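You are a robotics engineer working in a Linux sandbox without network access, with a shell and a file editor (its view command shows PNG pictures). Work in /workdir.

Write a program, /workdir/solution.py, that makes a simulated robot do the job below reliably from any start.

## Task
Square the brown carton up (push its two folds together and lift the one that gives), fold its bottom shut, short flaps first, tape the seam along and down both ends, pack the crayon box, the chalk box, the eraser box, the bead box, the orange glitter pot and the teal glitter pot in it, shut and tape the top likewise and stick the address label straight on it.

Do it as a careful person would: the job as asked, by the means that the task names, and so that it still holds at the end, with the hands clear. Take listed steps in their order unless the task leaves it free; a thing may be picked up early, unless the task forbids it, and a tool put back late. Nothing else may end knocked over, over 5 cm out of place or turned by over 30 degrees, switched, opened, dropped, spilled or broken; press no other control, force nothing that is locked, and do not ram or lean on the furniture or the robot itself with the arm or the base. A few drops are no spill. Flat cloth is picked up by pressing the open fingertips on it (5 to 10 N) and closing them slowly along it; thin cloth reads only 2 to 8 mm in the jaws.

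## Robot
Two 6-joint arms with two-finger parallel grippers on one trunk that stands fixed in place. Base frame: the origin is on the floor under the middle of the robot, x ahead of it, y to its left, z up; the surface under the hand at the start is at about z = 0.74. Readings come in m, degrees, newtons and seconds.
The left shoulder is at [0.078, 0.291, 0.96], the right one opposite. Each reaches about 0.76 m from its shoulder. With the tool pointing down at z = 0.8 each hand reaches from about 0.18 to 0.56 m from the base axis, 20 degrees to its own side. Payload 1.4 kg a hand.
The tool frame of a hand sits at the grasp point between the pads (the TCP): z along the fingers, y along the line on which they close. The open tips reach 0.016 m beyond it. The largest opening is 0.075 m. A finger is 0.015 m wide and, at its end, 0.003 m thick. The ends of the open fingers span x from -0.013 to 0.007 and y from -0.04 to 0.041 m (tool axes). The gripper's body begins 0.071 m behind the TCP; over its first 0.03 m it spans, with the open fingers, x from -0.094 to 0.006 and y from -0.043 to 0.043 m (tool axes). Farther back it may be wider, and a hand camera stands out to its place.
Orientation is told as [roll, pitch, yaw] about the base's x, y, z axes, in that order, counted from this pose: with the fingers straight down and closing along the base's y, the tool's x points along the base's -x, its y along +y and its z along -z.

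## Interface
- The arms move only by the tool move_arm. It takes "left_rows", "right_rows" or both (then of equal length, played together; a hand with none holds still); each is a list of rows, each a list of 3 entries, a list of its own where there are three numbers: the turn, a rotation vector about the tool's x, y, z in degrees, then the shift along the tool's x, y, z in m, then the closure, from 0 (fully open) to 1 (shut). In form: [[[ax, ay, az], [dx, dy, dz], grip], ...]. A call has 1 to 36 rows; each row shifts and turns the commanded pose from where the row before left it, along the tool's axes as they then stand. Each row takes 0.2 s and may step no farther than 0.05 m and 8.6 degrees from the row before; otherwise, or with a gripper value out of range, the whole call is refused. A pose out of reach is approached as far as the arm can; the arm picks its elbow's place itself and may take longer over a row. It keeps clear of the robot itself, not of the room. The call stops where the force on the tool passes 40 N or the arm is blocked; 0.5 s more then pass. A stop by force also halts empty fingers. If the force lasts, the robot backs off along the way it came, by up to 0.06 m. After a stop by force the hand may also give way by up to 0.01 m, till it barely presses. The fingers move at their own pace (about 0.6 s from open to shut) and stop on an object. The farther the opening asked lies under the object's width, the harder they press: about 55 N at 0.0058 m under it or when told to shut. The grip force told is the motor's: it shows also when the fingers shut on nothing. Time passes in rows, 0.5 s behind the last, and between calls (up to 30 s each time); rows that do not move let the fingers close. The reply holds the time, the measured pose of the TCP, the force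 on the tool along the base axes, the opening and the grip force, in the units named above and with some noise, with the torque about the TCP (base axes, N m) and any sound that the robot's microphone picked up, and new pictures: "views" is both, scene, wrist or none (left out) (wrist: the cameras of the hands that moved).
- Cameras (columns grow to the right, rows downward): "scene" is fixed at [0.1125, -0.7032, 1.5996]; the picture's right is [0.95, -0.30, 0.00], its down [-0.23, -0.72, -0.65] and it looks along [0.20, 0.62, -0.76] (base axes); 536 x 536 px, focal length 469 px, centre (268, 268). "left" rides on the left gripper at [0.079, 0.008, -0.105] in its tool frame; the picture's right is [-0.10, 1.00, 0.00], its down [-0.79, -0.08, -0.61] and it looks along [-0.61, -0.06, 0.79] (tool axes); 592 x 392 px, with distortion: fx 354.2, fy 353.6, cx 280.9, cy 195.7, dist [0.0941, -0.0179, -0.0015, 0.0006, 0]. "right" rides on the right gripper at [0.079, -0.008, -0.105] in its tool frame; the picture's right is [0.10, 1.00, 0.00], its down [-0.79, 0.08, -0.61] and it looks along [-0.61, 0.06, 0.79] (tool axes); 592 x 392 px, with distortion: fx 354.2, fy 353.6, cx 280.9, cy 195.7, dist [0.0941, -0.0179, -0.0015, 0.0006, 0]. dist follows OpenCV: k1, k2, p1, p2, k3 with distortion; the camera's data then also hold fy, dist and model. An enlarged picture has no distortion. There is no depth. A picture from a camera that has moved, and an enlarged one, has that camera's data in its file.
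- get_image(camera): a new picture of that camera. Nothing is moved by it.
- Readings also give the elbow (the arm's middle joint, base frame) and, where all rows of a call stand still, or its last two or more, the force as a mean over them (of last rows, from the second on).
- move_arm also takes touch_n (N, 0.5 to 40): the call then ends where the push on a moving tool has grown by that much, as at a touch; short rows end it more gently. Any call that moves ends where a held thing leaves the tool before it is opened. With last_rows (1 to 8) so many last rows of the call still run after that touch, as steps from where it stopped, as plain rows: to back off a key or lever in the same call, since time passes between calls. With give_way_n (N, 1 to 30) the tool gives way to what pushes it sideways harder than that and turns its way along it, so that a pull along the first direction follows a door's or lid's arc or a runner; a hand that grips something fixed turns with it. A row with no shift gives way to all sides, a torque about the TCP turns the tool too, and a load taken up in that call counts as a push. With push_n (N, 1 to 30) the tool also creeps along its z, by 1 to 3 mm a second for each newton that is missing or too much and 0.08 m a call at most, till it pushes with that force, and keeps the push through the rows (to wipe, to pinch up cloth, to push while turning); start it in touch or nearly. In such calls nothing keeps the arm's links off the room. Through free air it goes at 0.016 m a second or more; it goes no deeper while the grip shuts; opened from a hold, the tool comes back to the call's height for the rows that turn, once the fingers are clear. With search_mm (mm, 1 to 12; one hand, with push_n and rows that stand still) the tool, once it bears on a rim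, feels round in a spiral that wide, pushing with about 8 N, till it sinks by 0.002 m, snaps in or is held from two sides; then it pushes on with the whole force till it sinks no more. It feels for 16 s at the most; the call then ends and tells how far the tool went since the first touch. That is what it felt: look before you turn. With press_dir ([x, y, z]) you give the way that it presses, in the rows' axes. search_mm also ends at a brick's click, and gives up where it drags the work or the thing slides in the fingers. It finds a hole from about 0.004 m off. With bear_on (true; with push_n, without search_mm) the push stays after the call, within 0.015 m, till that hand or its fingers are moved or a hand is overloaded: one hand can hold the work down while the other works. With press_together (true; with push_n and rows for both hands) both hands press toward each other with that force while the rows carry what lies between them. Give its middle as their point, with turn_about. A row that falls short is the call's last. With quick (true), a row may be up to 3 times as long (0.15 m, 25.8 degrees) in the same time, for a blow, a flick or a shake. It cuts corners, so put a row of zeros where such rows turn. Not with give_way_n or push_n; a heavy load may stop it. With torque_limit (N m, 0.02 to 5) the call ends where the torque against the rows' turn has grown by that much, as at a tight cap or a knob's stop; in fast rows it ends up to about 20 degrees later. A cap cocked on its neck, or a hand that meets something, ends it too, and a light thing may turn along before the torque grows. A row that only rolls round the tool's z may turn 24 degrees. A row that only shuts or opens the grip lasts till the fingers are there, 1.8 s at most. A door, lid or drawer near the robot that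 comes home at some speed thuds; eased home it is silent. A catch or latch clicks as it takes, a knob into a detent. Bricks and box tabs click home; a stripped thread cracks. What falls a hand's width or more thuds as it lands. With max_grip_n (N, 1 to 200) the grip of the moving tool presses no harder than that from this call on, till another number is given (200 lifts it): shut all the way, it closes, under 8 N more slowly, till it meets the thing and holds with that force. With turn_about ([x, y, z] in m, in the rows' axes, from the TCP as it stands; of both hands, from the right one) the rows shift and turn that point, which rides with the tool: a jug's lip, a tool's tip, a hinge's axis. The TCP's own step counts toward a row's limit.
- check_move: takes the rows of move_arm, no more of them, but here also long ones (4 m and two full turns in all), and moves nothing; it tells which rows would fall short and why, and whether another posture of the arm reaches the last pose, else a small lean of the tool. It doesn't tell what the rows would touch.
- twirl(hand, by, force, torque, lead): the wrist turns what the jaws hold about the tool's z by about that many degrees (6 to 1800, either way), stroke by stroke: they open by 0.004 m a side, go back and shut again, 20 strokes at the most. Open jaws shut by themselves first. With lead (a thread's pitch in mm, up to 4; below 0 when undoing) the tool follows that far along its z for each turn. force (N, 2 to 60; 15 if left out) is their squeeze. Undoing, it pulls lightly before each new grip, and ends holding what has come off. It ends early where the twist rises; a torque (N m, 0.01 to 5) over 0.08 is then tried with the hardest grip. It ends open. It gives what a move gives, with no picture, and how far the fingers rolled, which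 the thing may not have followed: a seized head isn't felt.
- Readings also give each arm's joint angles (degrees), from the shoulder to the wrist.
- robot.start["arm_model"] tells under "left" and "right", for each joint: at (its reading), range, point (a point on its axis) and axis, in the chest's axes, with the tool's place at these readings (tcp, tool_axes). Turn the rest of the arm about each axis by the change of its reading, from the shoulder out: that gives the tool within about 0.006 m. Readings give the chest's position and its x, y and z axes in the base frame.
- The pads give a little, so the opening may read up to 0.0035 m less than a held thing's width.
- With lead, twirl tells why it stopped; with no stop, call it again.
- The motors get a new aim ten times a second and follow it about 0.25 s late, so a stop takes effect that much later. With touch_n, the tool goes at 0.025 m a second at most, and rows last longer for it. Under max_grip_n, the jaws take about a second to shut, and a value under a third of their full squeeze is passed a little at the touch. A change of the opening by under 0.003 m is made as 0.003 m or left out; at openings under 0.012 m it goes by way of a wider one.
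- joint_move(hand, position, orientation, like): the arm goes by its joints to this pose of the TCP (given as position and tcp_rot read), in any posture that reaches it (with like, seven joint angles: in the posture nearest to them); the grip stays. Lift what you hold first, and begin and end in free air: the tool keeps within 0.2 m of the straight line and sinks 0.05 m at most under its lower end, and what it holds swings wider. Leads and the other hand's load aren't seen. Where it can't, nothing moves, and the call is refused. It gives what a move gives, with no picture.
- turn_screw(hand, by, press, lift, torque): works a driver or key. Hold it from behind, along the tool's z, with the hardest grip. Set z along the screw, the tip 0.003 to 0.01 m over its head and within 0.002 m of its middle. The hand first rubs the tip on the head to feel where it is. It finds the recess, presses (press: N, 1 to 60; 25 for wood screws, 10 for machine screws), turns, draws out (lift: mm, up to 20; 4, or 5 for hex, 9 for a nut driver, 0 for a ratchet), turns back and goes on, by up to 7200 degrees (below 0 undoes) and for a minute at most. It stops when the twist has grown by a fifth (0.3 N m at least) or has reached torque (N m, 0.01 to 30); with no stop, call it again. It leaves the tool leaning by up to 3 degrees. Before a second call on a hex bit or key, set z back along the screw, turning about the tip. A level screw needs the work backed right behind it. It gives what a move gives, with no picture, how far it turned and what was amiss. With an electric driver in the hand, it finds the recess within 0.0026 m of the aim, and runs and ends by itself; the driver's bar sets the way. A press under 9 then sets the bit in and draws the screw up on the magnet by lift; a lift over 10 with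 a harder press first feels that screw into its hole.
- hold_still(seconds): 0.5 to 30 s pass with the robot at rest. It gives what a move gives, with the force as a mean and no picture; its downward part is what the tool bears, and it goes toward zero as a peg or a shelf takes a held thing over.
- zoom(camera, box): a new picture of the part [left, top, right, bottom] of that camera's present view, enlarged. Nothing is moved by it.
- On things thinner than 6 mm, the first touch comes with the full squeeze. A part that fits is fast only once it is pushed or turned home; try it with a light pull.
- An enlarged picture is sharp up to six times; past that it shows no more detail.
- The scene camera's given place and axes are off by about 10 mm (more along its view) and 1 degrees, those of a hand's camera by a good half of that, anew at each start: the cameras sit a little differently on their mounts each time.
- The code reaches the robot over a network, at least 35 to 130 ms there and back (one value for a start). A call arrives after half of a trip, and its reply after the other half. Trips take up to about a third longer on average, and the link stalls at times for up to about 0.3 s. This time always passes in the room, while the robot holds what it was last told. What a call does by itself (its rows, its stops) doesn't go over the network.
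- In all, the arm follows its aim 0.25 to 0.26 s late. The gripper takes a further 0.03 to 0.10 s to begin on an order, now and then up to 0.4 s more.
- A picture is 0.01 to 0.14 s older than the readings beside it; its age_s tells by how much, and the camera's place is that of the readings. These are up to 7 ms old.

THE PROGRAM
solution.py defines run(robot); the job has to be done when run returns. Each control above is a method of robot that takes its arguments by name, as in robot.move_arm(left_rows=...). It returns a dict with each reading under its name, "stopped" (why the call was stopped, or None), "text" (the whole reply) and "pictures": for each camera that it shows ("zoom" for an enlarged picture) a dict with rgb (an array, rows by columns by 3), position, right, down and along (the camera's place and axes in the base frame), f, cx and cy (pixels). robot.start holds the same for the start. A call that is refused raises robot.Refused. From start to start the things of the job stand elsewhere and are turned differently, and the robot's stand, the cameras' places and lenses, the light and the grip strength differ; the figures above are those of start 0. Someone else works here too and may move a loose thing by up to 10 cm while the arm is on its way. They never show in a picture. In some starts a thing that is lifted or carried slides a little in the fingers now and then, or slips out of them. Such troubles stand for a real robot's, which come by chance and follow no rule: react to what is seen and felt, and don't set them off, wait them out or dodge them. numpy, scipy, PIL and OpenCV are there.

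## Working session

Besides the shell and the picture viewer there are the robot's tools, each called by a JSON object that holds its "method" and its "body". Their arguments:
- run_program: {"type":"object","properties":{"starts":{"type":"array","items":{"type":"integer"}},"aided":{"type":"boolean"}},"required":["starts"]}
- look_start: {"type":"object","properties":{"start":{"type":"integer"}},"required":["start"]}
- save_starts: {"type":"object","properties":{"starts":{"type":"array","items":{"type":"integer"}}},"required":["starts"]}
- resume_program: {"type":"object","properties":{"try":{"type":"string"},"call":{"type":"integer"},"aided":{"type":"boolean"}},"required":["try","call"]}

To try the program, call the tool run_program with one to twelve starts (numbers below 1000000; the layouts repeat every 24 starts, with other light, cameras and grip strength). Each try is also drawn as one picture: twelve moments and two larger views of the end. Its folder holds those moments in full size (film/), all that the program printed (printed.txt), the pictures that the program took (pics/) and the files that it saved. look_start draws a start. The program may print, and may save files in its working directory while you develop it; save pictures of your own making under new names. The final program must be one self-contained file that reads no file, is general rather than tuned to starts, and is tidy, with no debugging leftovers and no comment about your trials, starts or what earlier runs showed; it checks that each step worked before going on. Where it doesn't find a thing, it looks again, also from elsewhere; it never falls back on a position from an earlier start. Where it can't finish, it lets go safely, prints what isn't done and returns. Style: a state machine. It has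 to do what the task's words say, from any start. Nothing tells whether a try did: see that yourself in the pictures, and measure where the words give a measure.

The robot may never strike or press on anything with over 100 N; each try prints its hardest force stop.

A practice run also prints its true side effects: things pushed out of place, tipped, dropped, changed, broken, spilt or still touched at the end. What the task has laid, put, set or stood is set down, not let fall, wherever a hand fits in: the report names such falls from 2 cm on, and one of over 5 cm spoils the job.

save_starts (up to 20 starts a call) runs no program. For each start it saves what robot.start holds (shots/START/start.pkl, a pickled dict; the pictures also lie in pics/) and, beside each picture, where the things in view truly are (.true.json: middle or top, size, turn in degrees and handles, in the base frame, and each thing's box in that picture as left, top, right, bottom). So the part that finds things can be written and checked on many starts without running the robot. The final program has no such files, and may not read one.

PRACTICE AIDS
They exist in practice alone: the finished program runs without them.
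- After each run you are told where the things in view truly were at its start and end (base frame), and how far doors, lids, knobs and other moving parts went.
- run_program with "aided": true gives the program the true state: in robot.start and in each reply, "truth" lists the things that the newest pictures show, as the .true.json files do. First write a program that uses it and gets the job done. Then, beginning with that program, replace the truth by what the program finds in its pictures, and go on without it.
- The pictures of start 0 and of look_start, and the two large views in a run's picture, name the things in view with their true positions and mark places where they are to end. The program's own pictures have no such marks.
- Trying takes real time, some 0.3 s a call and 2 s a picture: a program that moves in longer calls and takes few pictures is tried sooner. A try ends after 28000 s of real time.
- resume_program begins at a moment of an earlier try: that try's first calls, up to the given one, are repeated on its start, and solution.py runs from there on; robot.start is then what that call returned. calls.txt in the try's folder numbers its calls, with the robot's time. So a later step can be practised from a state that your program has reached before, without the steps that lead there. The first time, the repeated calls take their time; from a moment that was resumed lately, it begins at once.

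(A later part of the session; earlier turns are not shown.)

```bash
cd /workdir
cat > tmp/r1.py <<'E'
import sys; sys.path.insert(0,'/workdir/dev')
from off import *
exec(open('dev/fold.py').read())
b=fake_body()
path=[(.0675,.085),(.0675,.054),(.045,.03),(.0675,-.006),(0,.012),(0,-.008)]
for x,y,yaw in ((.48,-.02,-55),(.45,-.03,-55),(.44,.04,-55),(.49,.0,-65),(.48,-.02,-70)):
    S=standing(x,y,yaw); print(x,y,yaw); ob=[S.flap(RIGHT),S.flap(LEFT)]
    for px,h in path:
        opts=[(fy,sk,sw,t) for fy in (-.02,-.01,0,.01,.02) for sk in range(0,41,4) for sw in (-10,0,10) for t in (40,)]
        e=b.ease('right',stack([foot(S,px,o[0],h,*o[1:]) for o in opts]),ob+[S.flap(NEAR)]*(px>.01),width=0); k=e.argmax(); print('  ',px,h,opts[k],round(e[k]),end='')
    print()
S=standing(.48,-.02,-55); why(b,'right',[foot(S,px,0,h,24) for px,h in path],[S.flap(RIGHT),S.flap(LEFT)],0)
E
python3 tmp/r1.py
```

```text
0.48 -0.02 -55
   0.0675 0.085 (0.02, 32, -10, 40) 32   0.0675 0.054 (0.02, 24, -10, 40) 28   0.045 0.03 (0.02, 20, -10, 40) 28   0.0675 -0.006 (0.02, 16, -10, 40) 28   0 0.012 (0.02, 12, -10, 40) 29   0 -0.008 (0.02, 12, -10, 40) 22
0.45 -0.03 -55
   0.0675 0.085 (0.02, 28, -10, 40) 33   0.0675 0.054 (0.02, 20, -10, 40) 30   0.045 0.03 (0.02, 16, -10, 40) 32   0.0675 -0.006 (0.02, 16, -10, 40) 30   0 0.012 (0.02, 12, -10, 40) 29   0 -0.008 (0.02, 12, -10, 40) 22
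0.44 0.04 -55
   0.0675 0.085 (0, 28, 0, 40) 32   0.0675 0.054 (0.02, 28, 0, 40) 30   0.045 0.03 (0.02, 20, 0, 40) 26   0.0675 -0.006 (0.02, 12, -10, 40) 28   0 0.012 (0.01, 12, 0, 40) 26   0 -0.008 (0.02, 20, 0, 40) 24
0.49 0.0 -65
   0.0675 0.085 (0.01, 28, 0, 40) 33   0.0675 0.054 (0.02, 24, 0, 40) 32   0.045 0.03 (0.02, 20, 0, 40) 26   0.0675 -0.006 (0.02, 16, 0, 40) 28   0 0.012 (0.01, 12, 0, 40) 26   0 -0.008 (0.02, 20, 0, 40) 25
0.48 -0.02 -70
   0.0675 0.085 (0, 24, 0, 40) 34   0.0675 0.054 (0.02, 20, 0, 40) 34   0.045 0.03 (0.01, 12, 0, 40) 29   0.0675 -0.006 (0.02, 16, 0, 40) 29   0 0.012 (0.02, 20, 0, 40) 23   0 -0.008 (0.02, 20, 0, 40) 23
    j(15,51,42,80,43,63):8 o0 b33 33 | j(15,50,51,71,43,63):17 o0 b30 11 | j(17,47,62,61,44,67):27 o0 b27 1 | j(15,51,62,59,43,63):29 o0 b27 -3 | j(23,43,73,48,45,74):33 o0 b27 -3 | j(23,44,76,44,45,74):33 o0 b7 -4
```

```bash
cd /workdir; cp dev/fold.py dev/fold_old.py; cat > dev/fold.py <<'E'
def over(C, x, y, h):
    return C.pose @ vec(x, y, HINGE_HEIGHT[NEAR] + h)
def mark(body, C):
    body.things['carton'] = C
Key = namedtuple("Key", "angle lean width radius centred", defaults=(False,))
def astride(C, side, hold, key):
    """The tool pose whose outer fingertip lies on a flap at this angle, with the hand leaning into the carton."""
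    along, skew, flip = hold
    R = C.flap_frame(side, 1, key.lean).R
    point = C.flap_frame(side, 1, key.angle) @ vec(-SKIN, along, key.radius) + R[:, 0] * (SKIN if key.centred else max(key.width / 2, SKIN))
    return tip_at(point, R @ axes(vec(0, sin(skew), -cos(skew)), y=flip * X))
def holds(low, high):
    return [(float(u), k, f) for u in np.arange(low, high + .001, .01).round(3) for k in range(-64, 65, 4) for f in (1, -1)]
def clear_of(angle, width=.045):
    return Key(angle, angle, width, .09, True)
def pinch_keys(start, *leans):
    return [clear_of(start), Key(start, start, .045, .045, True)] + [Key(a, a, 0, .045) for a in leans]
def best_hold(body, h, side, keys, cartons, holds, partner=None):
    rooms = []
    for k, key in enumerate(keys):
        C = cartons[min(k, len(cartons) - 1)]
        rooms.append(body.ease(h, stack([astride(C, side, hold, key) for hold in holds]), [C.flap(s) for s in range(4) if s != side and C.upper[s] < 80],
                               width=key.width, partner=body.other(h).q if partner is None else partner[min(k, len(partner) - 1)]))
    rooms = np.array(rooms); rooms[0] += 6
    k = ((np.maximum(18 - rooms, 0) ** 2).sum(0) + [.2 * abs(o[1]) + 200 * abs(o[0]) for o in holds]).argmin()
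    log(' ', h, 'NFRL'[side], holds[k], ints(rooms[:, k]))
    return holds[k], [astride(cartons[min(n, len(cartons) - 1)], side, holds[k], key) for n, key in enumerate(keys)]
def pinch(body, h, W):
    body.approach(h, W[0], closure(.045), 0); body.move(**{h: [W[1], 1, 1, 1, 1]}, speed=.08)
TOE, HEEL = vec(-.0105, 0, .016), vec(-.091, 0, -.052)
def foot(C, x, y, h, skew, tilt=40):
    R = C.pose.R @ rot(X, skew) @ pointing(180, tilt, 180)
    return Pose(over(C, x, y, h) - R @ (TOE + HEEL) / 2, R)
def cup(C, swing, tilt, width=.05, h=-.015, roll=0):
    """Open fingertips on the two walls that meet at the corner between the near and the right wall."""
    across = vec(cos(C.corner), sin(C.corner), 0)
    y = vec(-sin(swing), cos(swing), 0)
    b, a = np.linalg.solve(np.column_stack([across, -X])[:2], width * y[:2])
    middle = -LONG / 2 * X - SHORT / 2 * across + (a * X + b * across) / 2 - .006 * vec(cos(swing), sin(swing), 0)
    return tip_at(over(C, middle[0], middle[1], h), pointing(C.pose.yaw + swing, tilt, roll))
def first_short(body, C, S, dbg):
    keys = pinch_keys(C.upper[FAR], 0, 25, 50) + [Key(28, 28, .045, .045, True), clear_of(28)]; mark(body, C); F = -3.0 * Z
    hold, W = best_hold(body, 'right', FAR, keys, [C, C, S], holds(-.04, .04), partner=[body.left.angles(PARK['left'])])
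    q = body.right.angles(stack(W))
    opts = np.array([(sw, t) for sw in range(10, 46, 5) for t in range(30, 71, 5)], float)
    e1 = np.min([body.ease('left', stack([cup(S, *o) for o in opts]), [TABLE_TOP], partner=x, width=.05) for x in q[[3, 4]]], 0); k1 = (np.minimum(e1, 20) - .1 * abs(opts[:, 0] - 30)).argmax()
    e0 = body.easiest('left', [[drawn_back(cup(C, *o), d) for d in (.04, 0)] for o in opts], [TABLE_TOP], partner=q[1], width=.05); k0 = (np.minimum(e0, 15) - .1 * abs(opts - opts[k1]).sum(1)).argmax()
    log('cup', opts[k0], round(e0[k0]), opts[k1], round(e1[k1])); L0, L1 = cup(C, *opts[k0]), cup(S, *opts[k1])
    pinch(body, 'right', W); body.approach('left', L0, closure(.05), .04); body.move(left=L0, speed=.06)
    body.move([L1], [W[2]], speed=.05, spin=20)
    body.move(right=[(W[3], .5 * F), (W[4], .5 * F), (W[5], FREE)] + [closure(.045)] * 3 + [W[6]], speed=.08, spin=30)
def clamp_far(body, C, dbg):
    mark(body, C); body.right.presses_at = (TOE + HEEL) / 2
    body.approach('right', foot(C, .0675, .012, .075, 28), 1, 0)
    body.move(right=[(foot(C, .0675, .012, .054, 25), -1 * Z), (foot(C, .055, .012, .044, 22), -4 * Z), (foot(C, .045, .012, .028, 20), -3 * Z)], speed=.05); dbg('arc')
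    body.move(right=[(foot(C, .06, .012, .005, 17), -3 * Z), foot(C, .072, .012, -.002, 16), -9 * Z], speed=.05)
def second_short(body, C, dbg):
    body.move(left=drawn_back(body.left.aimed, .04), speed=.1); mark(body, C)
    way = [(-20, 0), (0, 0), (15, 0), (30, 0), (50, 0), (70, .01), (85, .03), (97, .045)]
    walls = [C.flap(LEFT), C.flap(RIGHT)]; taken = foot(C, 0, 0, .006, 15); q = body.right.angles(taken)
    st = [(C.on_flap(NEAR, a, .058, y), walls, [C.flap(NEAR, 1, max(a, 0)), C.wall(NEAR)]) for a, y in way]
    st += [st[-1], (over(C, -.085, .04, .045), walls, [])]
    W, room = body.orient('left', st, [body.right.q] * (len(st) - 2) + [q, q]); log('left room', round(room))
    body.approach('left', W[0], 1, 0)
    body.move([(P, 2.7 * min(max(a, 0) / 15, 1) * C.flap_frame(NEAR, 1, a).R[:, 0]) for P, (a, y) in zip(W[1:], way[1:])] + [W[-2]], speed=.06); dbg('down')
    body.move(right=[(foot(C, .06, .01, .008, 16), -2 * Z), taken], speed=.08); dbg('toe')
    body.move([(W[-1], FREE)], [(foot(C, 0, -.004, -.006, 15), -5 * Z)], speed=.08)
def first_long(body, C, dbg):
    mark(body, C); out = foot(C, .04, -.004, .10, 24); a = C.upper[LEFT]
    keys = pinch_keys(a, 15, 33, 50, 68) + [Key(68, 68, .02, .045, True), clear_of(68, .02)]
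    half = C.folded([LEFT], 68); shut = C.folded([LEFT], 90); q, qo = body.right.q, body.right.angles(out)
    hold, W = best_hold(body, 'left', LEFT, keys, [C], holds(-.09, -.03), [q] * 4 + [qo])
    ql = body.left.angles(stack(W)); up = [C.flap(RIGHT)]
    st = [(C.on_flap(LEFT, 68, .05, .06) + .03 * Z, up + [half.flap(LEFT)], []), (C.on_flap(LEFT, 68, .05, .06), up, [half.flap(LEFT)]), (C.on_flap(LEFT, 68, .05, .06), up, [half.flap(LEFT)]), (C.on_flap(LEFT, 90, .045, .06), up, [shut.flap(LEFT)])]
    R, room = body.orient('right', st, ql[[5, 5, 7, 7]]); log('pin', round(room))
    pinch(body, 'left', W); body.move(left=[W[2], W[3]], speed=.05, spin=25); dbg('33')
    body.move([W[3], W[4], W[5]], [(foot(C, 0, -.004, .012, 15), FREE), foot(C, .02, -.004, .06, 20), out], speed=.07, spin=25); dbg('68')
    mark(body, half); body.right.presses_at = TIP
    body.approach('right', R[0], 1, 0); body.move(right=(R[1], -2 * Z), speed=.06)
    body.move(left=[closure(.02)] * 2 + [W[7], drawn_back(W[7], .02)], speed=.08); dbg('pinned')
    body.move(right=[R[2], (R[3], -5 * Z), -11 * Z], speed=.06)
def second_long(body, C, dbg):
    mark(body, C); a = C.upper[RIGHT]
    keys = [Key(a, 0, .07, .1, True), Key(a, 0, .07, .056, True)] + [Key(b, 0, .07, r) for b, r in ((a, .056), (20, .056), (45, .055), (70, .048), (90, .041))]
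    hold, W = best_hold(body, 'left', RIGHT, keys, [C], holds(.03, .07))
    body.approach('left', W[0], closure(.07), 0)
    body.move([W[1]] + [(P, 4 * min(max(k.angle - a, 0) / 20, 1) * C.flap_frame(RIGHT, 1, k.angle).R[:, 0]) for P, k in zip(W[2:], keys[2:])] + [-13 * Z], speed=.06); dbg('both')
    body.move(right=[FREE, drawn_back(body.right.aimed, .05)], speed=.1)
E
cat > dev/x42.py <<'E'
def experiment(job, body, state):
    C=job.C; mark(body,C)
    def step(tag):
        arms(tag); C=job.C=upright(true_carton(job.C,tag)); mark(body,C); checkpoint(tag); return C
    def dbg(t): arms(t); true_carton(job.C,t)
    sq=lambda C,**k: C._replace(corner=90.,**k)
    if state=='put':
        S=job.C=standing(.48,-.02,-55); first_short(body,C,S,dbg); C=step('leaned'); state='leaned'
    if state=='leaned':
        clamp_far(body,C,dbg); C=step('far'); state='far'
        if C.upper[FAR]<60: return
    if state=='far':
        second_short(body,sq(C),dbg); C=step('shorts'); state='shorts'
        if C.upper[NEAR]<80: return
    if state=='shorts':
        first_long(body,sq(C),dbg); C=step('long'); state='long'
        if C.upper[LEFT]<70: return
    if state=='long':
        second_long(body,sq(C),dbg); C=step('shut'); state='shut'
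E
cat dev/fold.py dev/x42.py > tmp/e.py; dev/b.sh tmp/e.py runs/047_start14/ck_0135_put.pkl
```

```text
resume: runs/047_start14/ck_0135_put.pkl
```

{"method": "resume_program", "body": {"try": "047_start14", "call": 135, "aided": true}}

```text
start 14: the program ran to its end; ended at 279 s after 26 calls; force stops 0; side effects: mailing right bottom is still touched; picture: runs/059_start14/film.png
truly, at the start (base frame, m): brown carton middle [0.458, 0.111, 0.742], turned -97.0 degrees; crayon box middle [0.397, 0.357, 0.75], turned -139.0 degrees; brown carton inside top [0.419, 0.116, 0.818], turned -97.0 degrees; chalk box middle [0.515, 0.395, 0.752], turned -133.0 degrees; eraser box middle [0.652, 0.281, 0.754], turned -88.0 degrees; bead box middle [0.668, 0.488, 0.755], turned 157.0 degrees; orange glitter pot middle [0.612, 0.379, 0.761], turned -89.0 degrees; teal glitter pot middle [0.458, 0.507, 0.761], turned 27.0 degrees; address label middle [0.58, -0.406, 0.815], turned -89.0 degrees; brown carton back bottom flap middle [0.357, -0.027, 0.751], turned to 0.0 degrees (shut 90.0, open 0.0); brown carton back wall middle [0.44, -0.037, 0.751], turned to 178.0 degrees (shut 90.0, open 0.0); brown carton front bottom flap middle [0.375, 0.122, 0.742], turned to 0.0 degrees (shut 90.0, open 0.0); brown carton left bottom flap middle [0.383, 0.151, 0.748], turned to 0.0 degrees (shut 90.0, open 0.0); brown carton left wall middle [0.462, 0.141, 0.748], turned to 2.0 degrees (shut 90.0, open 0.0); brown carton back top flap middle [0.523, -0.048, 0.751], turned to 0.0 degrees (shut 90.0, open 0.0); brown carton front top flap middle [0.542, 0.101, 0.742], turned to 0.0 degrees (shut 90.0, open 0.0)
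truly, at the end (base frame, m): brown carton middle [0.479, -0.114, 0.861], turned -74.0 degrees; crayon box middle [0.397, 0.357, 0.75], turned -139.0 degrees; chalk box middle [0.515, 0.395, 0.752], turned -133.0 degrees; eraser box middle [0.652, 0.281, 0.754], turned -88.0 degrees; bead box middle [0.668, 0.488, 0.755], turned 157.0 degrees; orange glitter pot middle [0.612, 0.379, 0.761], turned -89.0 degrees; teal glitter pot middle [0.458, 0.507, 0.761], turned 27.0 degrees; address label middle [0.58, -0.406, 0.815], turned -89.0 degrees; brown carton left wall middle [0.523, 0.011, 0.861], turned to 90.8 degrees (shut 90.0, open 0.0); brown carton left bottom flap middle [0.523, 0.011, 0.941], turned to 0.9 degrees (shut 90.0, open 0.0); brown carton front bottom flap middle [0.479, -0.114, 0.945], turned to 0.0 degrees (shut 90.0, open 0.0); brown carton left top flap middle [0.523, 0.012, 0.782], turned to -1.3 degrees (shut 90.0, open 0.0); brown carton front top flap middle [0.48, -0.114, 0.778], turned to 1.1 degrees (shut 90.0, open 0.0); brown carton back wall middle [0.626, -0.069, 0.861], turned to 89.2 degrees (shut 90.0, open 0.0); brown carton right bottom flap middle [0.573, -0.163, 0.883], turned to 122.3 degrees (shut 90.0, open 0.0); brown carton back bottom flap middle [0.633, -0.067, 0.945], turned to -10.3 degrees (shut 90.0, open 0.0)
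truly, parts that move: brown carton back bottom flap turns from 90 (shut) to 0 (open) degrees: 0 at the start, -10.4 to 0 on the way, -10.3 at the end; brown carton back wall turns from 90 (shut) to 0 (open) degrees: 178 at the start, 89.1 to 178 on the way, 89.2 at the end; brown carton front bottom flap turns from 90 (shut) to 0 (open) degrees: 0 at the start, 0 to 0 on the way, 0 at the end; brown carton left bottom flap turns from 90 (shut) to 0 (open) degrees: 0 at the start, 0 to 0.9 on the way, 0.9 at the end; brown carton left wall turns from 90 (shut) to 0 (open) degrees: 2 at the start, 2 to 91.6 on the way, 90.8 at the end; brown carton back top flap turns from 90 (shut) to 0 (open) degrees: 0 at the start, 0 to 1 on the way, 1 at the end; brown carton front top flap turns from 90 (shut) to 0 (open) degrees: 0 at the start, 0 to 1.1 on the way, 1.1 at the end; brown carton right bottom flap turns from 90 (shut) to 0 (open) degrees: 0 at the start, -1.7 to 136.1 on the way, 122.3 at the end
failed: py", line 591, in move
    raise Trouble(f"the {hand} arm cannot reach")
<run_path>.Trouble: the right arm cannot reach
```

```bash
cd /workdir; dev/l.sh 4 0.6
```

```text
/workdir/runs/059_start14
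  right F (-0.01, -40, 1) (35,42,41,21,12,18,47)
cup [30. 65.] 18 [30. 70.] 21
#145 t252 leaned l (376,32,882) e(0,4,-6) r(1,1,0) f(-3,2,3) w50 | r (525,-65,977) e(0,2,-6) r(0,0,1) f(-5,-1,4) w45
   #146 leaned  Kb:-10 Fb:0 Lb:1 Rb:19 tube (483,-16,861) yaw -55 th 92
== leaned #146 t252 wall 43
#151 t264 arc l (376,30,884) e(1,2,-5) r(1,0,0) f(-2,1,2) w50 | r (476,11,943) e(-8,10,7) r(1,0,1) f(2,-1,-6) w0
   #152 arc  Kb:-10 Fb:0 Lb:1 Rb:61 tube (485,-16,862) yaw -54 th 91
#153 t266 far l (376,30,884) e(1,2,-4) r(1,0,0) f(-3,1,2) w50 | r (497,-26,891) e(-3,-5,-15) r(-3,0,1) f(0,-1,-5) w0
   #154 far  Kb:-10 Fb:0 Lb:1 Rb:133 tube (511,-61,880) yaw -53 axis (-12,17,-98) th 89
== far #154 t266 wall 65
left room 4
#160 t279 down l (506,18,892) e(-11,13,-27) r(3,4,2) f(-4,3,3) w0 | r (494,-33,871) e(-5,-12,-35) r(-6,2,1) f(0,0,-3) w0
   #161 down  Kb:-10 Fb:0 Lb:1 Rb:122 tube (553,-91,861) yaw -74 th 91
Traceback (most recent call last):
  File "solution.py", line 1207, in run
    experiment(job, job.body, state)
    ~~~~~~~~~~^^^^^^^^^^^^^^^^^^^^^^
  File "solution.py", line 1342, in experiment
    second_short(body,sq(C),dbg); C=step('shorts'); state='shorts'
    ~~~~~~~~~~~~^^^^^^^^^^^^^^^^
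  File "solution.py", line 1307, in second_short
    body.move(right=[(foot(C, .06, .01, .008, 16), -2 * Z), taken], speed=.08); dbg('toe')
    ~~~~~~~~~^^^^^^^^^^^^^^^^^^^^^^^^^^^^^^^^^^^^^^^^^^^^^^^^^^^^^^^^^^^^^^^^^
  File "solution.py", line 591, in move
    raise Trouble(f"the {hand} arm cannot reach")
<run_path>.Trouble: the right arm cannot reach

end #161 t279 wall 82
```

View /workdir/tmp/m.png

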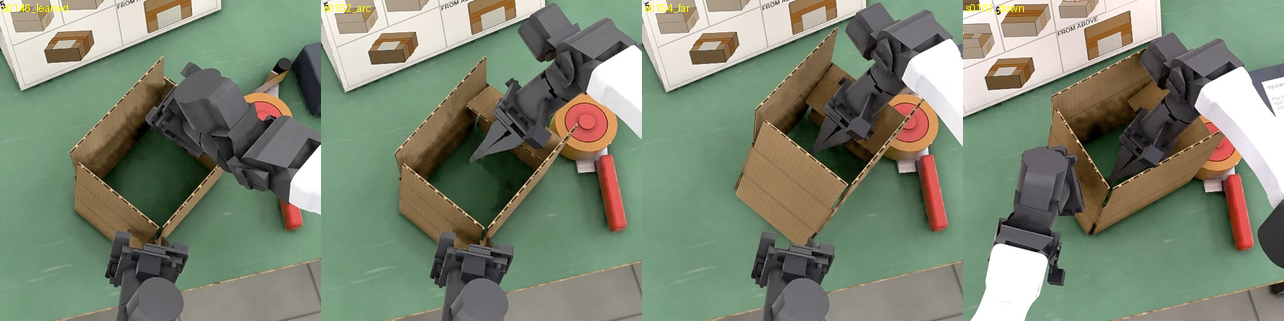

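```bash
cd /workdir
python3 - <<'E'
s=open('/workdir/dev/fold.py').read()
a=s.index('TOE, HEEL'); b=s.index('def cup')
s=s[:a]+'''TOE, BALL, ARCH, HEEL = vec((-.0105, 0, .016), (-.025, 0, -.012), (-.064, 0, -.043), (-.091, 0, -.052))
def claw(C, side, stance, angle, radius, part, tilt):
    """The tool pose that lays a part of the claw's slanted edge on a short flap, the toe toward the near end."""
    y, skew, swing = stance
    point = C.flap_frame(side, 1, angle) @ vec(-SKIN, 0, radius) + y * C.pose.R[:, 1]
    skew = skew + 170 * max(point[2] - C.hinge(side).p[2], 0) + .25 * (40 - tilt)
    R = C.pose.R @ rot(Z, swing) @ rot(X, skew) @ pointing(180, tilt, 180)
    return Pose(point - R @ part, R)
STANCES = [(float(y), skew, swing) for y in np.arange(-.02, .021, .005).round(3) for skew in range(0, 25, 3) for swing in (-10, -5, 0, 5, 10)]
def far_keys(start, end):
    return [(start, FLAP + .02, ARCH, 40)] + [(a, FLAP, ARCH, 40) for a in np.linspace(start, 68, 4)] + [(a, .05, HEEL, 40) for a in (90, end)]
def near_keys(start, end):
    return [(start, FLAP + .02, BALL, 30)] + [(a, FLAP, BALL, 30) for a in np.linspace(start, 45, 4)] + [(65, .058, TOE, 28), (90, .058, TOE, 20), (end, .056, TOE, 15)]
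def best_stance(body, C, side, keys, obstacles, partner=None, liking=lambda o: 0):
    ways = [[claw(C, side, o, *key) for key in keys] for o in STANCES]
    rooms = body.ease('right', stack([P for way in ways for P in way]), obstacles, width=0, partner=partner).reshape(len(ways), -1)
    k = ((np.maximum(18 - rooms, 0) ** 2).sum(1) + [liking(o) + .5 * o[1] + .3 * abs(o[2]) for o in STANCES]).argmin()
    log('  stance', STANCES[k], ints(rooms[k]))
    return STANCES[k], ways[k]
def edge_force(C, side, angle):
    """Mostly downward, so that the table's friction holds the carton."""
    lean = np.clip(90 - angle, 0, 15)
    return min(2.2 / sin(max(angle, 0) + lean), 6) * (sin(lean) * C.hinge(side).R[:, 0] - cos(lean) * Z)
'''+s[b:]
a=s.index('def clamp_far'); b=s.index('def first_long')
s=s[:a]+'''def crease(body, C, side, dbg):
    mark(body, C); keys = (far_keys if side == FAR else near_keys)(C.upper[side], 122)
    _, W = best_stance(body, C, side, keys, [C.flap(s) for s in range(4) if s != side], body.left.q)
    body.right.presses_at = ARCH if side == FAR else BALL
    body.approach('right', W[0], 1, 0)
    way = [W[1]] + [(P, edge_force(C, side, key[0])) for P, key in zip(W[2:], keys[2:])]
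    body.move(right=way[:3], speed=.05); dbg('arc'); body.move(right=way[3:], speed=.06); dbg('over')
    body.move(right=[(P, FREE) for P in W[-2:2:-1]] + [W[2].shifted(.02 * Z)], speed=.12)
def plan_shorts(body, C):
    keys = far_keys(min(C.upper[FAR] - 10, 50), 96); walls = [C.flap(LEFT), C.flap(RIGHT)]
    stance, W = best_stance(body, C, FAR, keys, [C.flap(LEFT, 1, 25), C.flap(RIGHT)], None, lambda o: 3000 * o[0]); q = body.right.angles(stack(W))
    a = C.upper[NEAR]
    st = [(C.on_flap(NEAR, b, r, .045), walls, [C.flap(NEAR, 1, max(a, b)), C.wall(NEAR)]) for b, r in ((a - 25, .06), (a, .055), (97, .048), (97, .048))] + [(over(C, -.08, .045, .045), walls, [])]
    L, room = body.orient('left', st, q[[0, 0, 0, -1, -1]]); log('left room', round(room))
    return stance, keys, W, L
def hold_shorts(body, C, dbg):
    mark(body, C); stance, keys, W, L = plan_shorts(body, C); body.right.presses_at = (TOE + HEEL) / 2
    body.approach('right', W[0].shifted(.02 * Z), 1, 0)
    body.approach('left', L[0], 1, 0); body.move([L[1], (L[2], -3 * Z), L[3]], speed=.06); dbg('near held')
    body.move(right=[W[0], W[1]] + [(P, -2.5 * Z * (key[0] > 60)) for P, key in zip(W[2:], keys[2:])], speed=.06); dbg('toe')
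    body.move([(L[-1], FREE)], [-5 * Z], speed=.08)
    return stance
'''+s[b:]
s=s.replace("def first_long(body, C, dbg):\n    mark(body, C); out = foot(C, .04, -.004, .10, 24); a","def first_long(body, C, stance, dbg):\n    mark(body, C); lift = [claw(C, FAR, stance, b, r, part, 40) for b, r, part in ((80, .05, HEEL), (45, FLAP, ARCH), (25, FLAP + .035, ARCH))]; out = lift[-1]; a")
s=s.replace("[(foot(C, 0, -.004, .012, 15), FREE), foot(C, .02, -.004, .06, 20), out]","[(P, FREE) for P in lift]")
open('/workdir/dev/fold.py','w').write(s)
E
cat > tmp/r1.py <<'E'
import sys; sys.path.insert(0,'/workdir/dev')
from off import *
exec(open('dev/fold.py').read())
b=fake_body()
for x,y,yaw in ((.48,-.02,-55),(.45,-.03,-55),(.44,.04,-55),(.48,-.02,-68)):
    C=standing(x,y,yaw); print(x,y,yaw); C=C.folded([FAR],20)
    best_stance(b,C,FAR,far_keys(20,122),[C.flap(s) for s in range(4) if s!=FAR]); C=C.folded([FAR],50)
    best_stance(b,C,NEAR,near_keys(0,122),[C.flap(s) for s in range(4) if s!=NEAR]); C=C.folded([NEAR],50)
    st,keys,W,L=plan_shorts(b,C); C=C.folded([NEAR,FAR],90); q=b.right.angles(W[-1]); qo=b.right.angles(claw(C,FAR,st,25,FLAP+.035,ARCH,40))
    keys = pinch_keys(0, 15, 33, 50, 68) + [Key(68, 68, .02, .045, True), clear_of(68, .02)]
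    best_hold(b, 'left', LEFT, keys, [C], holds(-.09, -.03), [q] * 4 + [qo])
    C=C.folded([LEFT],90); a=0
    keys = [Key(a, 0, .07, .1, True), Key(a, 0, .07, .056, True)] + [Key(b, 0, .07, r) for b, r in ((a, .056), (20, .056), (45, .055), (70, .048), (90, .041))]
    best_hold(b, 'left', RIGHT, keys, [C], holds(.03, .07))
E
python3 tmp/r1.py
```

```text
0.48 -0.02 -55
  stance (0.005, 12, -10) (28,26,23,22,22,29,17)
  stance (0.02, 15, -10) (16,16,18,21,22,6,1,7)
  stance (0.0, 15, -10) (18,15,15,15,14,15,17)
left room -6
  left L (-0.09, 64, -1) (46,30,30,26,29,16,16,17)
  left R (0.03, -24, 1) (24,30,28,28,29,34,38)
0.45 -0.03 -55
  stance (0.005, 12, -10) (28,26,23,22,22,29,17)
  stance (0.02, 15, -10) (15,15,17,20,22,6,1,7)
  stance (0.0, 15, -10) (18,15,15,15,14,15,17)
left room -6
  left L (-0.09, 64, -1) (49,30,30,26,25,15,15,17)
  left R (0.03, -20, 1) (17,24,23,23,25,30,34)
0.44 0.04 -55
  stance (0.0, 9, -10) (25,22,20,18,20,19,18)
  stance (0.02, 6, -5) (13,13,15,17,19,5,-1,4)
  stance (-0.005, 9, -5) (18,16,14,15,14,15,16)
left room -7
  left L (-0.09, 60, -1) (42,30,31,24,17,9,8,8)
  left R (0.03, -16, 1) (20,25,23,23,25,30,33)
0.48 -0.02 -68
  stance (0.005, 12, -5) (27,26,23,22,20,20,17)
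  stance (0.02, 0, 0) (13,13,15,17,19,5,-2,2)
  stance (-0.005, 9, -5) (18,16,14,15,14,15,16)
left room -6
  left L (-0.09, 64, -1) (33,27,31,24,33,17,16,17)
  left R (0.03, -24, 1) (23,29,26,24,25,29,33)
```

```bash
cd /workdir; cat > tmp/r1.py <<'E'
import sys; sys.path.insert(0,'/workdir/dev')
from off import *
exec(open('dev/fold.py').read())
b=fake_body()
for x,y,yaw in ((.48,-.02,-55),(.44,.04,-55)):
    C=standing(x,y,yaw); print(x,y,yaw); C=C.folded([FAR],20)
    best_stance(b,C,NEAR,near_keys(0,122),[C.flap(s) for s in range(4) if s!=NEAR]); C=C.folded([NEAR],50)
    walls = [C.flap(LEFT), C.flap(RIGHT)]
    for stance in ((0,15,-10),(0,12,0),(-.005,12,0),(.01,15,-10)):
        W=[claw(C,FAR,stance,*k) for k in far_keys(20,96)]; q=b.right.angles(stack(W)); print(stance,ints(b.ease('right',stack(W),walls,width=0)),end=' ')
        for yy,r in ((.055,.04),(-.035,.048),(-.05,.048),(-.03,.035)):
            e=b.ease('left',tip_at(C.on_flap(NEAR,97,r,yy),ATTITUDES),walls,width=0,partner=q[-1],touched=[C.flap(NEAR,1,97),C.wall(NEAR)]); print((yy,r),round(e.max()),end=' ')
        print()
E
python3 tmp/r1.py
```

```text
0.48 -0.02 -55
  stance (0.015, 3, -5) (21,21,24,26,27,18,17,25)
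(0, 15, -10) (22,19,16,15,14,19,17) (0.055, 0.04) -1 (-0.035, 0.048) -5 (-0.05, 0.048) -4 (-0.03, 0.035) -5 
(0, 12, 0) (20,17,20,18,14,16,16) (0.055, 0.04) -3 (-0.035, 0.048) -5 (-0.05, 0.048) -6 (-0.03, 0.035) -4 
(-0.005, 12, 0) (21,18,15,13,9,11,11) (0.055, 0.04) 0 (-0.035, 0.048) -5 (-0.05, 0.048) -6 (-0.03, 0.035) -1 
(0.01, 15, -10) (31,28,25,25,24,27,25) (0.055, 0.04) 0 (-0.035, 0.048) -5 (-0.05, 0.048) 2 (-0.03, 0.035) -4 
0.44 0.04 -55
  stance (-0.005, 0, 0) (18,18,20,22,20,16,17,16)
(0, 15, -10) (22,19,16,15,14,19,17) (0.055, 0.04) -2 (-0.035, 0.048) -5 (-0.05, 0.048) -4 (-0.03, 0.035) -5 
(0, 12, 0) (30,23,20,18,14,16,16) (0.055, 0.04) -3 (-0.035, 0.048) -5 (-0.05, 0.048) -5 (-0.03, 0.035) -4 
(-0.005, 12, 0) (26,19,15,13,9,11,11) (0.055, 0.04) 0 (-0.035, 0.048) -5 (-0.05, 0.048) -5 (-0.03, 0.035) -1 
(0.01, 15, -10) (26,27,24,22,20,19,19) (0.055, 0.04) 0 (-0.035, 0.048) -5 (-0.05, 0.048) 2 (-0.03, 0.035) -4 
```

```bash
cd /workdir; cat > tmp/r1.py <<'E'
import sys; sys.path.insert(0,'/workdir/dev')
from off import *
exec(open('dev/fold.py').read())
b=fake_body()
for x,y,yaw in ((.48,-.02,-55),(.44,.04,-55)):
    C=standing(x,y,yaw); print(x,y,yaw); C=C.folded([FAR],20).folded([NEAR],50)
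    for stance in ((0,15,-10),(0,12,0)):
        W=[claw(C,FAR,stance,*k) for k in far_keys(20,96)]; q=b.right.angles(stack(W))
        for w in (.03,.04):
          for al in (-.055,-.065):
            print(stance,w,al,[(sk,round(b.ease('left',stack([astride(C,LEFT,(al,sk,-1),Key(0,0,w,-.008,True))]),[C.flap(RIGHT)],width=w,partner=q[-1])[0])) for sk in (30,40,50,60,70)])
    why(b,'left',[astride(C,LEFT,(-.06,sk,-1),Key(0,0,.04,-.008,True)) for sk in (40,50,60)],[C.flap(LEFT),C.wall(NEAR),C.wall(LEFT)],.04)
E
python3 tmp/r1.py
```

```text
0.48 -0.02 -55
(0, 15, -10) 0.03 -0.055 [(30, -19), (40, -15), (50, -11), (60, -9), (70, -7)]
(0, 15, -10) 0.03 -0.065 [(30, -10), (40, -6), (50, -2), (60, 0), (70, 1)]
(0, 15, -10) 0.04 -0.055 [(30, -20), (40, -16), (50, -11), (60, -9), (70, -8)]
(0, 15, -10) 0.04 -0.065 [(30, -11), (40, -6), (50, -2), (60, -1), (70, 0)]
(0, 12, 0) 0.03 -0.055 [(30, -12), (40, -10), (50, -8), (60, -6), (70, -4)]
(0, 12, 0) 0.03 -0.065 [(30, -7), (40, -5), (50, -1), (60, 0), (70, 1)]
(0, 12, 0) 0.04 -0.055 [(30, -16), (40, -14), (50, -12), (60, -9), (70, -8)]
(0, 12, 0) 0.04 -0.065 [(30, -11), (40, -8), (50, -4), (60, -3), (70, -2)]
    j(22,27,92,24,68,-27):56 o0 b28 1 | j(19,22,105,6,62,-24):50 o0 b31 -1 | j(17,20,116,-13,57,-21):45 o0 b31 8
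0.44 0.04 -55
(0, 15, -10) 0.03 -0.055 [(30, -19), (40, -15), (50, -11), (60, -9), (70, -7)]
(0, 15, -10) 0.03 -0.065 [(30, -10), (40, -6), (50, -2), (60, 0), (70, 1)]
(0, 15, -10) 0.04 -0.055 [(30, -20), (40, -16), (50, -11), (60, -9), (70, -8)]
(0, 15, -10) 0.04 -0.065 [(30, -11), (40, -6), (50, -2), (60, -1), (70, 0)]
(0, 12, 0) 0.03 -0.055 [(30, -12), (40, -10), (50, -8), (60, -6), (70, -4)]
(0, 12, 0) 0.03 -0.065 [(30, -7), (40, -5), (50, -1), (60, 0), (70, 1)]
(0, 12, 0) 0.04 -0.055 [(30, -16), (40, -14), (50, -12), (60, -9), (70, -8)]
(0, 12, 0) 0.04 -0.065 [(30, -11), (40, -8), (50, -4), (60, -3), (70, -2)]
    j(15,16,108,22,65,-32):53 o0 b28 1 | j(12,12,119,6,58,-31):46 o0 b31 -1 | j(9,10,129,-12,51,-27):39 o0 b31 8
```

```bash
cd /workdir; python3 - <<'E'
s=open('/workdir/dev/fold.py').read()
a=s.index('def plan_shorts')
s=s[:a]+'''def plan_first_long(body, C):
    keys = far_keys(C.upper[FAR], 96)[:-2] + [(90, .046, HEEL, 40), (96, .045, HEEL, 40), (97, .052, HEEL, 40)]
    stance, W = best_stance(body, C, FAR, keys, [C.flap(LEFT), C.flap(RIGHT)], None, lambda o: 4000 * o[0] - 2 * o[2])
    lift = [claw(C, FAR, stance, b, r, part, 40) for b, r, part in ((80, .05, HEEL), (45, FLAP, ARCH), (25, FLAP + .035, ARCH))]
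    q = body.right.angles(stack([W[0], W[-2], W[-1], lift[-1]])); a = C.upper[LEFT]
    fork = pinch_keys(a, 15, 33, 50, 68) + [Key(68, 68, .02, .045, True), clear_of(68, .02), Key(0, 0, .035, -.008, True)]
    hold, L = best_hold(body, 'left', LEFT, fork, [C], holds(-.07, -.07), q[[0, 2, 2, 2, 3, 3, 3, 3, 1]])
    return keys, W, lift, L
def first_long(body, C, dbg):
    mark(body, C); keys, W, lift, L = plan_first_long(body, C); body.right.presses_at = (TOE + HEEL) / 2
    half = C.folded([LEFT], 68); shut = C.folded([LEFT], 90); ql = body.left.angles(stack(L)); up = [C.flap(RIGHT)]
    st = [(C.on_flap(LEFT, 68, .05, .06) + .03 * Z, up + [half.flap(LEFT)], []), (C.on_flap(LEFT, 68, .05, .06), up, [half.flap(LEFT)]), (C.on_flap(LEFT, 68, .05, .06), up, [half.flap(LEFT)]), (C.on_flap(LEFT, 90, .045, .06), up, [shut.flap(LEFT)])]
    R, room = body.orient('right', st, ql[[5, 5, 7, 7]]); log('pin', round(room))
    body.approach('right', W[0].shifted(.01 * Z), 1, 0)
    body.approach('left', L[0], closure(.035), 0); body.move([L[1], (L[-1], -4 * Z)], speed=.06); dbg('near held')
    body.move(right=[W[0], W[1]] + [(P, edge_force(C, FAR, key[0])) for P, key in zip(W[2:-1], keys[2:])], speed=.06); dbg('toe')
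    body.move([(L[1], FREE)], [(W[-1], -5 * Z)], speed=.08); dbg('foot')
    body.move(left=[1, 1, 1, 1, L[2], L[3]], speed=.05, spin=25); dbg('33')
    body.move([L[3], L[4], L[5]], [(P, FREE) for P in lift], speed=.07, spin=25); dbg('68')
    mark(body, half); body.right.presses_at = TIP
    body.approach('right', R[0], 1, 0); body.move(right=(R[1], -2 * Z), speed=.06)
    body.move(left=[closure(.02)] * 2 + [L[7], drawn_back(L[7], .02)], speed=.08); dbg('pinned')
    body.move(right=[R[2], (R[3], -5 * Z), -10 * Z], speed=.06)
def plan_second_long(body, C):
    a = C.upper[RIGHT]; rest = 30
    _, W = best_hold(body, 'left', RIGHT, pinch_keys(a, 20, 45, 65) + [Key(35, 35, .03, .045, True), clear_of(35)], [C], holds(.05, .09))
    keys = [Key(rest, 0, .07, .1)] + [Key(b, 0, .07, r) for b, r in ((rest - 8, .056), (45, .055), (70, .048), (90, .041))]
    return W, keys, best_hold(body, 'left', RIGHT, keys, [C], holds(.03, .07))[1]
def second_long(body, C, dbg):
    mark(body, C); W, keys, S = plan_second_long(body, C)
    pinch(body, 'left', W); body.move(left=W[2:6] + [closure(.045)] * 3 + [W[6]], speed=.08, spin=30); dbg('leaned')
    mark(body, C.folded([RIGHT], 32)); body.approach('left', S[1].shifted(.04 * Z), closure(.07), 0)
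    body.move([S[1]] + [(P, 4 * np.clip((k.angle - 35) / 35, 0, 1) * C.flap_frame(RIGHT, 1, k.angle).R[:, 0]) for P, k in zip(S[2:], keys[2:])] + [-12 * Z], speed=.06); dbg('both')
    body.move(right=[FREE, drawn_back(body.right.aimed, .05)], speed=.1)
'''
s=s.replace("(C.upper[side], 122)","(C.upper[side], 115)")
open('/workdir/dev/fold.py','w').write(s)
E
cat > tmp/r1.py <<'E'
import sys; sys.path.insert(0,'/workdir/dev')
from off import *
exec(open('dev/fold.py').read())
b=fake_body()
for x,y,yaw in ((.48,-.02,-55),(.45,-.03,-55),(.44,.04,-55),(.48,-.02,-68)):
    C=standing(x,y,yaw); print(x,y,yaw); C=C.folded([FAR],20).folded([NEAR],50)
    plan_first_long(b,C); plan_second_long(b,C.folded([NEAR,FAR,LEFT],90))
E
python3 tmp/r1.py
cat > dev/x42.py <<'E'
def experiment(job, body, state):
    C=job.C; mark(body,C)
    def step(tag):
        arms(tag); C=job.C=upright(true_carton(job.C,tag)); mark(body,C); checkpoint(tag); return C
    def dbg(t): arms(t); true_carton(job.C,t)
    sq=lambda C,**k: C._replace(corner=90.,**k)
    if state=='put':
        S=job.C=standing(.48,-.02,-55); first_short(body,C,S,dbg); C=step('leaned'); state='leaned'
    if state=='leaned':
        body.leave('left'); body.travel('left',Pose(vec(.27,.3,1.0),DOWN)); C=step('free')
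        crease(body,C,NEAR,dbg); C=step('near'); state='near'
        if C.upper[NEAR]<40: return
    if state=='near':
        first_long(body,sq(C),dbg); C=step('long'); state='long'
        if C.upper[LEFT]<70: return
    if state=='long':
        second_long(body,sq(C),dbg); C=step('shut'); state='shut'
E
cat dev/fold.py dev/x42.py > tmp/e.py; dev/b.sh tmp/e.py runs/059_start14/ck_0146_leaned.pkl
```

```text
0.48 -0.02 -55
  stance (-0.005, 3, -10) (20,17,16,17,18,17,17,18)
  left L (-0.07, 64, -1) (48,16,15,10,2,-4,-4,-3,-3)
  left R (0.05, -64, 1) (58,45,47,29,18,35,32)
  left R (0.03, -24, 1) (20,28,29,34,38)
0.45 -0.03 -55
  stance (-0.005, 6, -5) (25,22,18,16,18,22,20,19)
  left L (-0.07, 64, -1) (49,14,15,9,2,-4,-4,-3,-3)
  left R (0.05, -60, 1) (59,46,48,30,18,37,34)
  left R (0.03, -24, 1) (26,31,33,38,41)
0.44 0.04 -55
  stance (-0.005, 6, 0) (25,22,20,17,17,18,18,17)
  left L (-0.07, 64, -1) (41,14,15,8,2,-4,-4,-3,-3)
  left R (0.05, -64, 1) (45,31,35,22,11,29,26)
  left R (0.03, -16, 1) (18,23,25,30,33)
0.48 -0.02 -68
  stance (-0.01, 3, 0) (26,23,17,15,16,17,18,18)
  left L (-0.07, 64, -1) (35,16,15,10,2,-4,-4,-3,-3)
  left R (0.06, -44, 1) (60,55,37,18,5,25,24)
  left R (0.03, -28, 1) (23,31,32,36,40)
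resume: runs/059_start14/ck_0146_leaned.pkl
```

```bash
cd /workdir; python3 - <<'E'
s=open('/workdir/dev/fold.py').read()
s=s.replace(", clear_of(68, .02), Key(0, 0, .035, -.008, True)]",", clear_of(68, .02)]")
s=s.replace("holds(-.07, -.07), q[[0, 2, 2, 2, 3, 3, 3, 3, 1]])","""holds(-.09, -.07), q[[0, 2, 2, 2, 3, 3, 3, 3]])
    L += [astride(C, LEFT, (-.07,) + hold[1:], Key(0, 0, .035, r, True)) for r in (.055, -.008)]; log('  fork', body.ease('left', stack(L[-1:]), width=.035, partner=q[1]))""")
s=s.replace("body.move([L[1], (L[-1], -4 * Z)], speed=.06)","body.move([L[-2], (L[-1], -4 * Z)], speed=.06)")
open('/workdir/dev/fold.py','w').write(s)
E
python3 tmp/r1.py | grep -v "left R"; cat dev/fold.py dev/x42.py > tmp/e.py; dev/b.sh tmp/e.py runs/059_start14/ck_0146_leaned.pkl
```

```text
0.48 -0.02 -55
  stance (-0.005, 3, -10) (20,17,16,17,18,17,17,18)
  left L (-0.09, 64, -1) (46,29,28,22,15,5,-3,10)
  fork [7.026]
0.45 -0.03 -55
  stance (-0.005, 6, -5) (25,22,18,16,18,22,20,19)
  left L (-0.09, 64, -1) (49,29,28,22,15,5,-2,10)
  fork [5.581]
0.44 0.04 -55
  stance (-0.005, 6, 0) (25,22,20,17,17,18,18,17)
  left L (-0.09, 60, -1) (42,29,28,23,15,5,-3,8)
  fork [6.368]
0.48 -0.02 -68
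  stance (-0.01, 3, 0) (26,23,17,15,16,17,18,18)
  left L (-0.09, 64, -1) (33,27,28,22,15,5,-3,10)
  fork [8.75]
resume: runs/059_start14/ck_0146_leaned.pkl
```

{"method": "resume_program", "body": {"try": "059_start14", "call": 146, "aided": true}}

```text
start 14: the program ran to its end; ended at 279 s after 11 calls; force stops 0; side effects: none; picture: runs/060_start14/film.png
truly, at the start (base frame, m): brown carton middle [0.458, 0.111, 0.742], turned -97.0 degrees; crayon box middle [0.397, 0.357, 0.75], turned -139.0 degrees; brown carton inside top [0.419, 0.116, 0.818], turned -97.0 degrees; chalk box middle [0.515, 0.395, 0.752], turned -133.0 degrees; eraser box middle [0.652, 0.281, 0.754], turned -88.0 degrees; bead box middle [0.668, 0.488, 0.755], turned 157.0 degrees; orange glitter pot middle [0.612, 0.379, 0.761], turned -89.0 degrees; teal glitter pot middle [0.458, 0.507, 0.761], turned 27.0 degrees; address label middle [0.58, -0.406, 0.815], turned -89.0 degrees; brown carton back bottom flap middle [0.357, -0.027, 0.751], turned to 0.0 degrees (shut 90.0, open 0.0); brown carton back wall middle [0.44, -0.037, 0.751], turned to 178.0 degrees (shut 90.0, open 0.0); brown carton front bottom flap middle [0.375, 0.122, 0.742], turned to 0.0 degrees (shut 90.0, open 0.0); brown carton left bottom flap middle [0.383, 0.151, 0.748], turned to 0.0 degrees (shut 90.0, open 0.0); brown carton left wall middle [0.462, 0.141, 0.748], turned to 2.0 degrees (shut 90.0, open 0.0); brown carton back top flap middle [0.523, -0.048, 0.751], turned to 0.0 degrees (shut 90.0, open 0.0); brown carton front top flap middle [0.542, 0.101, 0.742], turned to 0.0 degrees (shut 90.0, open 0.0)
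truly, at the end (base frame, m): brown carton middle [0.442, -0.098, 0.861], turned -56.0 degrees; crayon box middle [0.397, 0.357, 0.75], turned -139.0 degrees; chalk box middle [0.515, 0.395, 0.752], turned -133.0 degrees; eraser box middle [0.652, 0.281, 0.754], turned -88.0 degrees; bead box middle [0.668, 0.488, 0.755], turned 157.0 degrees; orange glitter pot middle [0.612, 0.379, 0.761], turned -89.0 degrees; teal glitter pot middle [0.458, 0.507, 0.761], turned 27.0 degrees; address label middle [0.58, -0.406, 0.815], turned -89.0 degrees; brown carton left bottom flap middle [0.458, 0.012, 0.935], turned to 33.6 degrees (shut 90.0, open 0.0); brown carton left wall middle [0.447, 0.03, 0.861], turned to 86.9 degrees (shut 90.0, open 0.0); brown carton front bottom flap middle [0.442, -0.098, 0.945], turned to -0.3 degrees (shut 90.0, open 0.0); brown carton back bottom flap middle [0.579, -0.014, 0.945], turned to -10.3 degrees (shut 90.0, open 0.0); brown carton left top flap middle [0.447, 0.031, 0.782], turned to -1.3 degrees (shut 90.0, open 0.0); brown carton back wall middle [0.573, -0.018, 0.861], turned to 93.1 degrees (shut 90.0, open 0.0); brown carton right bottom flap middle [0.561, -0.136, 0.939], turned to 19.0 degrees (shut 90.0, open 0.0); brown carton back top flap middle [0.573, -0.018, 0.778], turned to 1.1 degrees (shut 90.0, open 0.0)
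truly, parts that move: brown carton back bottom flap turns from 90 (shut) to 0 (open) degrees: 0 at the start, -10.4 to 0 on the way, -10.3 at the end; brown carton back wall turns from 90 (shut) to 0 (open) degrees: 178 at the start, 88.1 to 178 on the way, 93.1 at the end; brown carton front bottom flap turns from 90 (shut) to 0 (open) degrees: 0 at the start, -0.3 to 0 on the way, -0.3 at the end; brown carton left bottom flap turns from 90 (shut) to 0 (open) degrees: 0 at the start, 0 to 66.2 on the way, 33.6 at the end; brown carton left wall turns from 90 (shut) to 0 (open) degrees: 2 at the start, 2 to 91.9 on the way, 86.9 at the end; brown carton back top flap turns from 90 (shut) to 0 (open) degrees: 0 at the start, 0 to 1.1 on the way, 1.1 at the end; brown carton front top flap turns from 90 (shut) to 0 (open) degrees: 0 at the start, 0 to 0 on the way, 0 at the end; brown carton right bottom flap turns from 90 (shut) to 0 (open) degrees: 0 at the start, -1.7 to 19 on the way, 19 at the end
```

```bash
cd /workdir; dev/l.sh 5 0.5
```

```text
/workdir/runs/060_start14
#148 t262 free l (271,300,985) e(-1,0,1) r(0,1,0) f(1,-1,-2) w50 | r (523,-67,978) e(-2,0,-5) r(0,1,0) f(-3,-1,3) w45
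   #149 free  Kb:-10 Fb:0 Lb:1 Rb:19 tube (483,-16,861) yaw -55 th 92
== free #149 t262 wall 15
  stance (0.005, 3, -5) (22,22,24,24,23,19,17,18)
#152 t273 arc l (271,299,984) e(-2,-1,0) r(0,0,0) f(1,-1,-1) w50 | r (429,88,973) e(-6,12,17) r(3,0,1) f(1,-4,-4) w0
   #153 arc  Kb:-10 Fb:0 Lb:16 Rb:19 tube (484,-16,861) yaw -55 th 92
#154 t276 over l (271,299,984) e(-2,-1,0) r(0,0,0) f(1,-1,-1) w50 | r (443,59,911) e(-10,20,28) r(6,1,2) f(3,0,-11) w0
   #155 over  Kb:-10 Fb:-0 Lb:66 tube (494,-34,861) yaw -55 th 87
#156 t279 near l (271,299,984) e(-2,-1,0) r(0,0,0) f(1,0,-1) w50 | r (422,88,972) e(-3,-2,-12) r(0,1,0) f(-1,0,0) w0
   #157 near  Kb:-10 Fb:-0 Lb:34 Rb:19 tube (508,-58,861) yaw -56 th 87
== near #157 t279 wall 34
end #157 t279 wall 34
```

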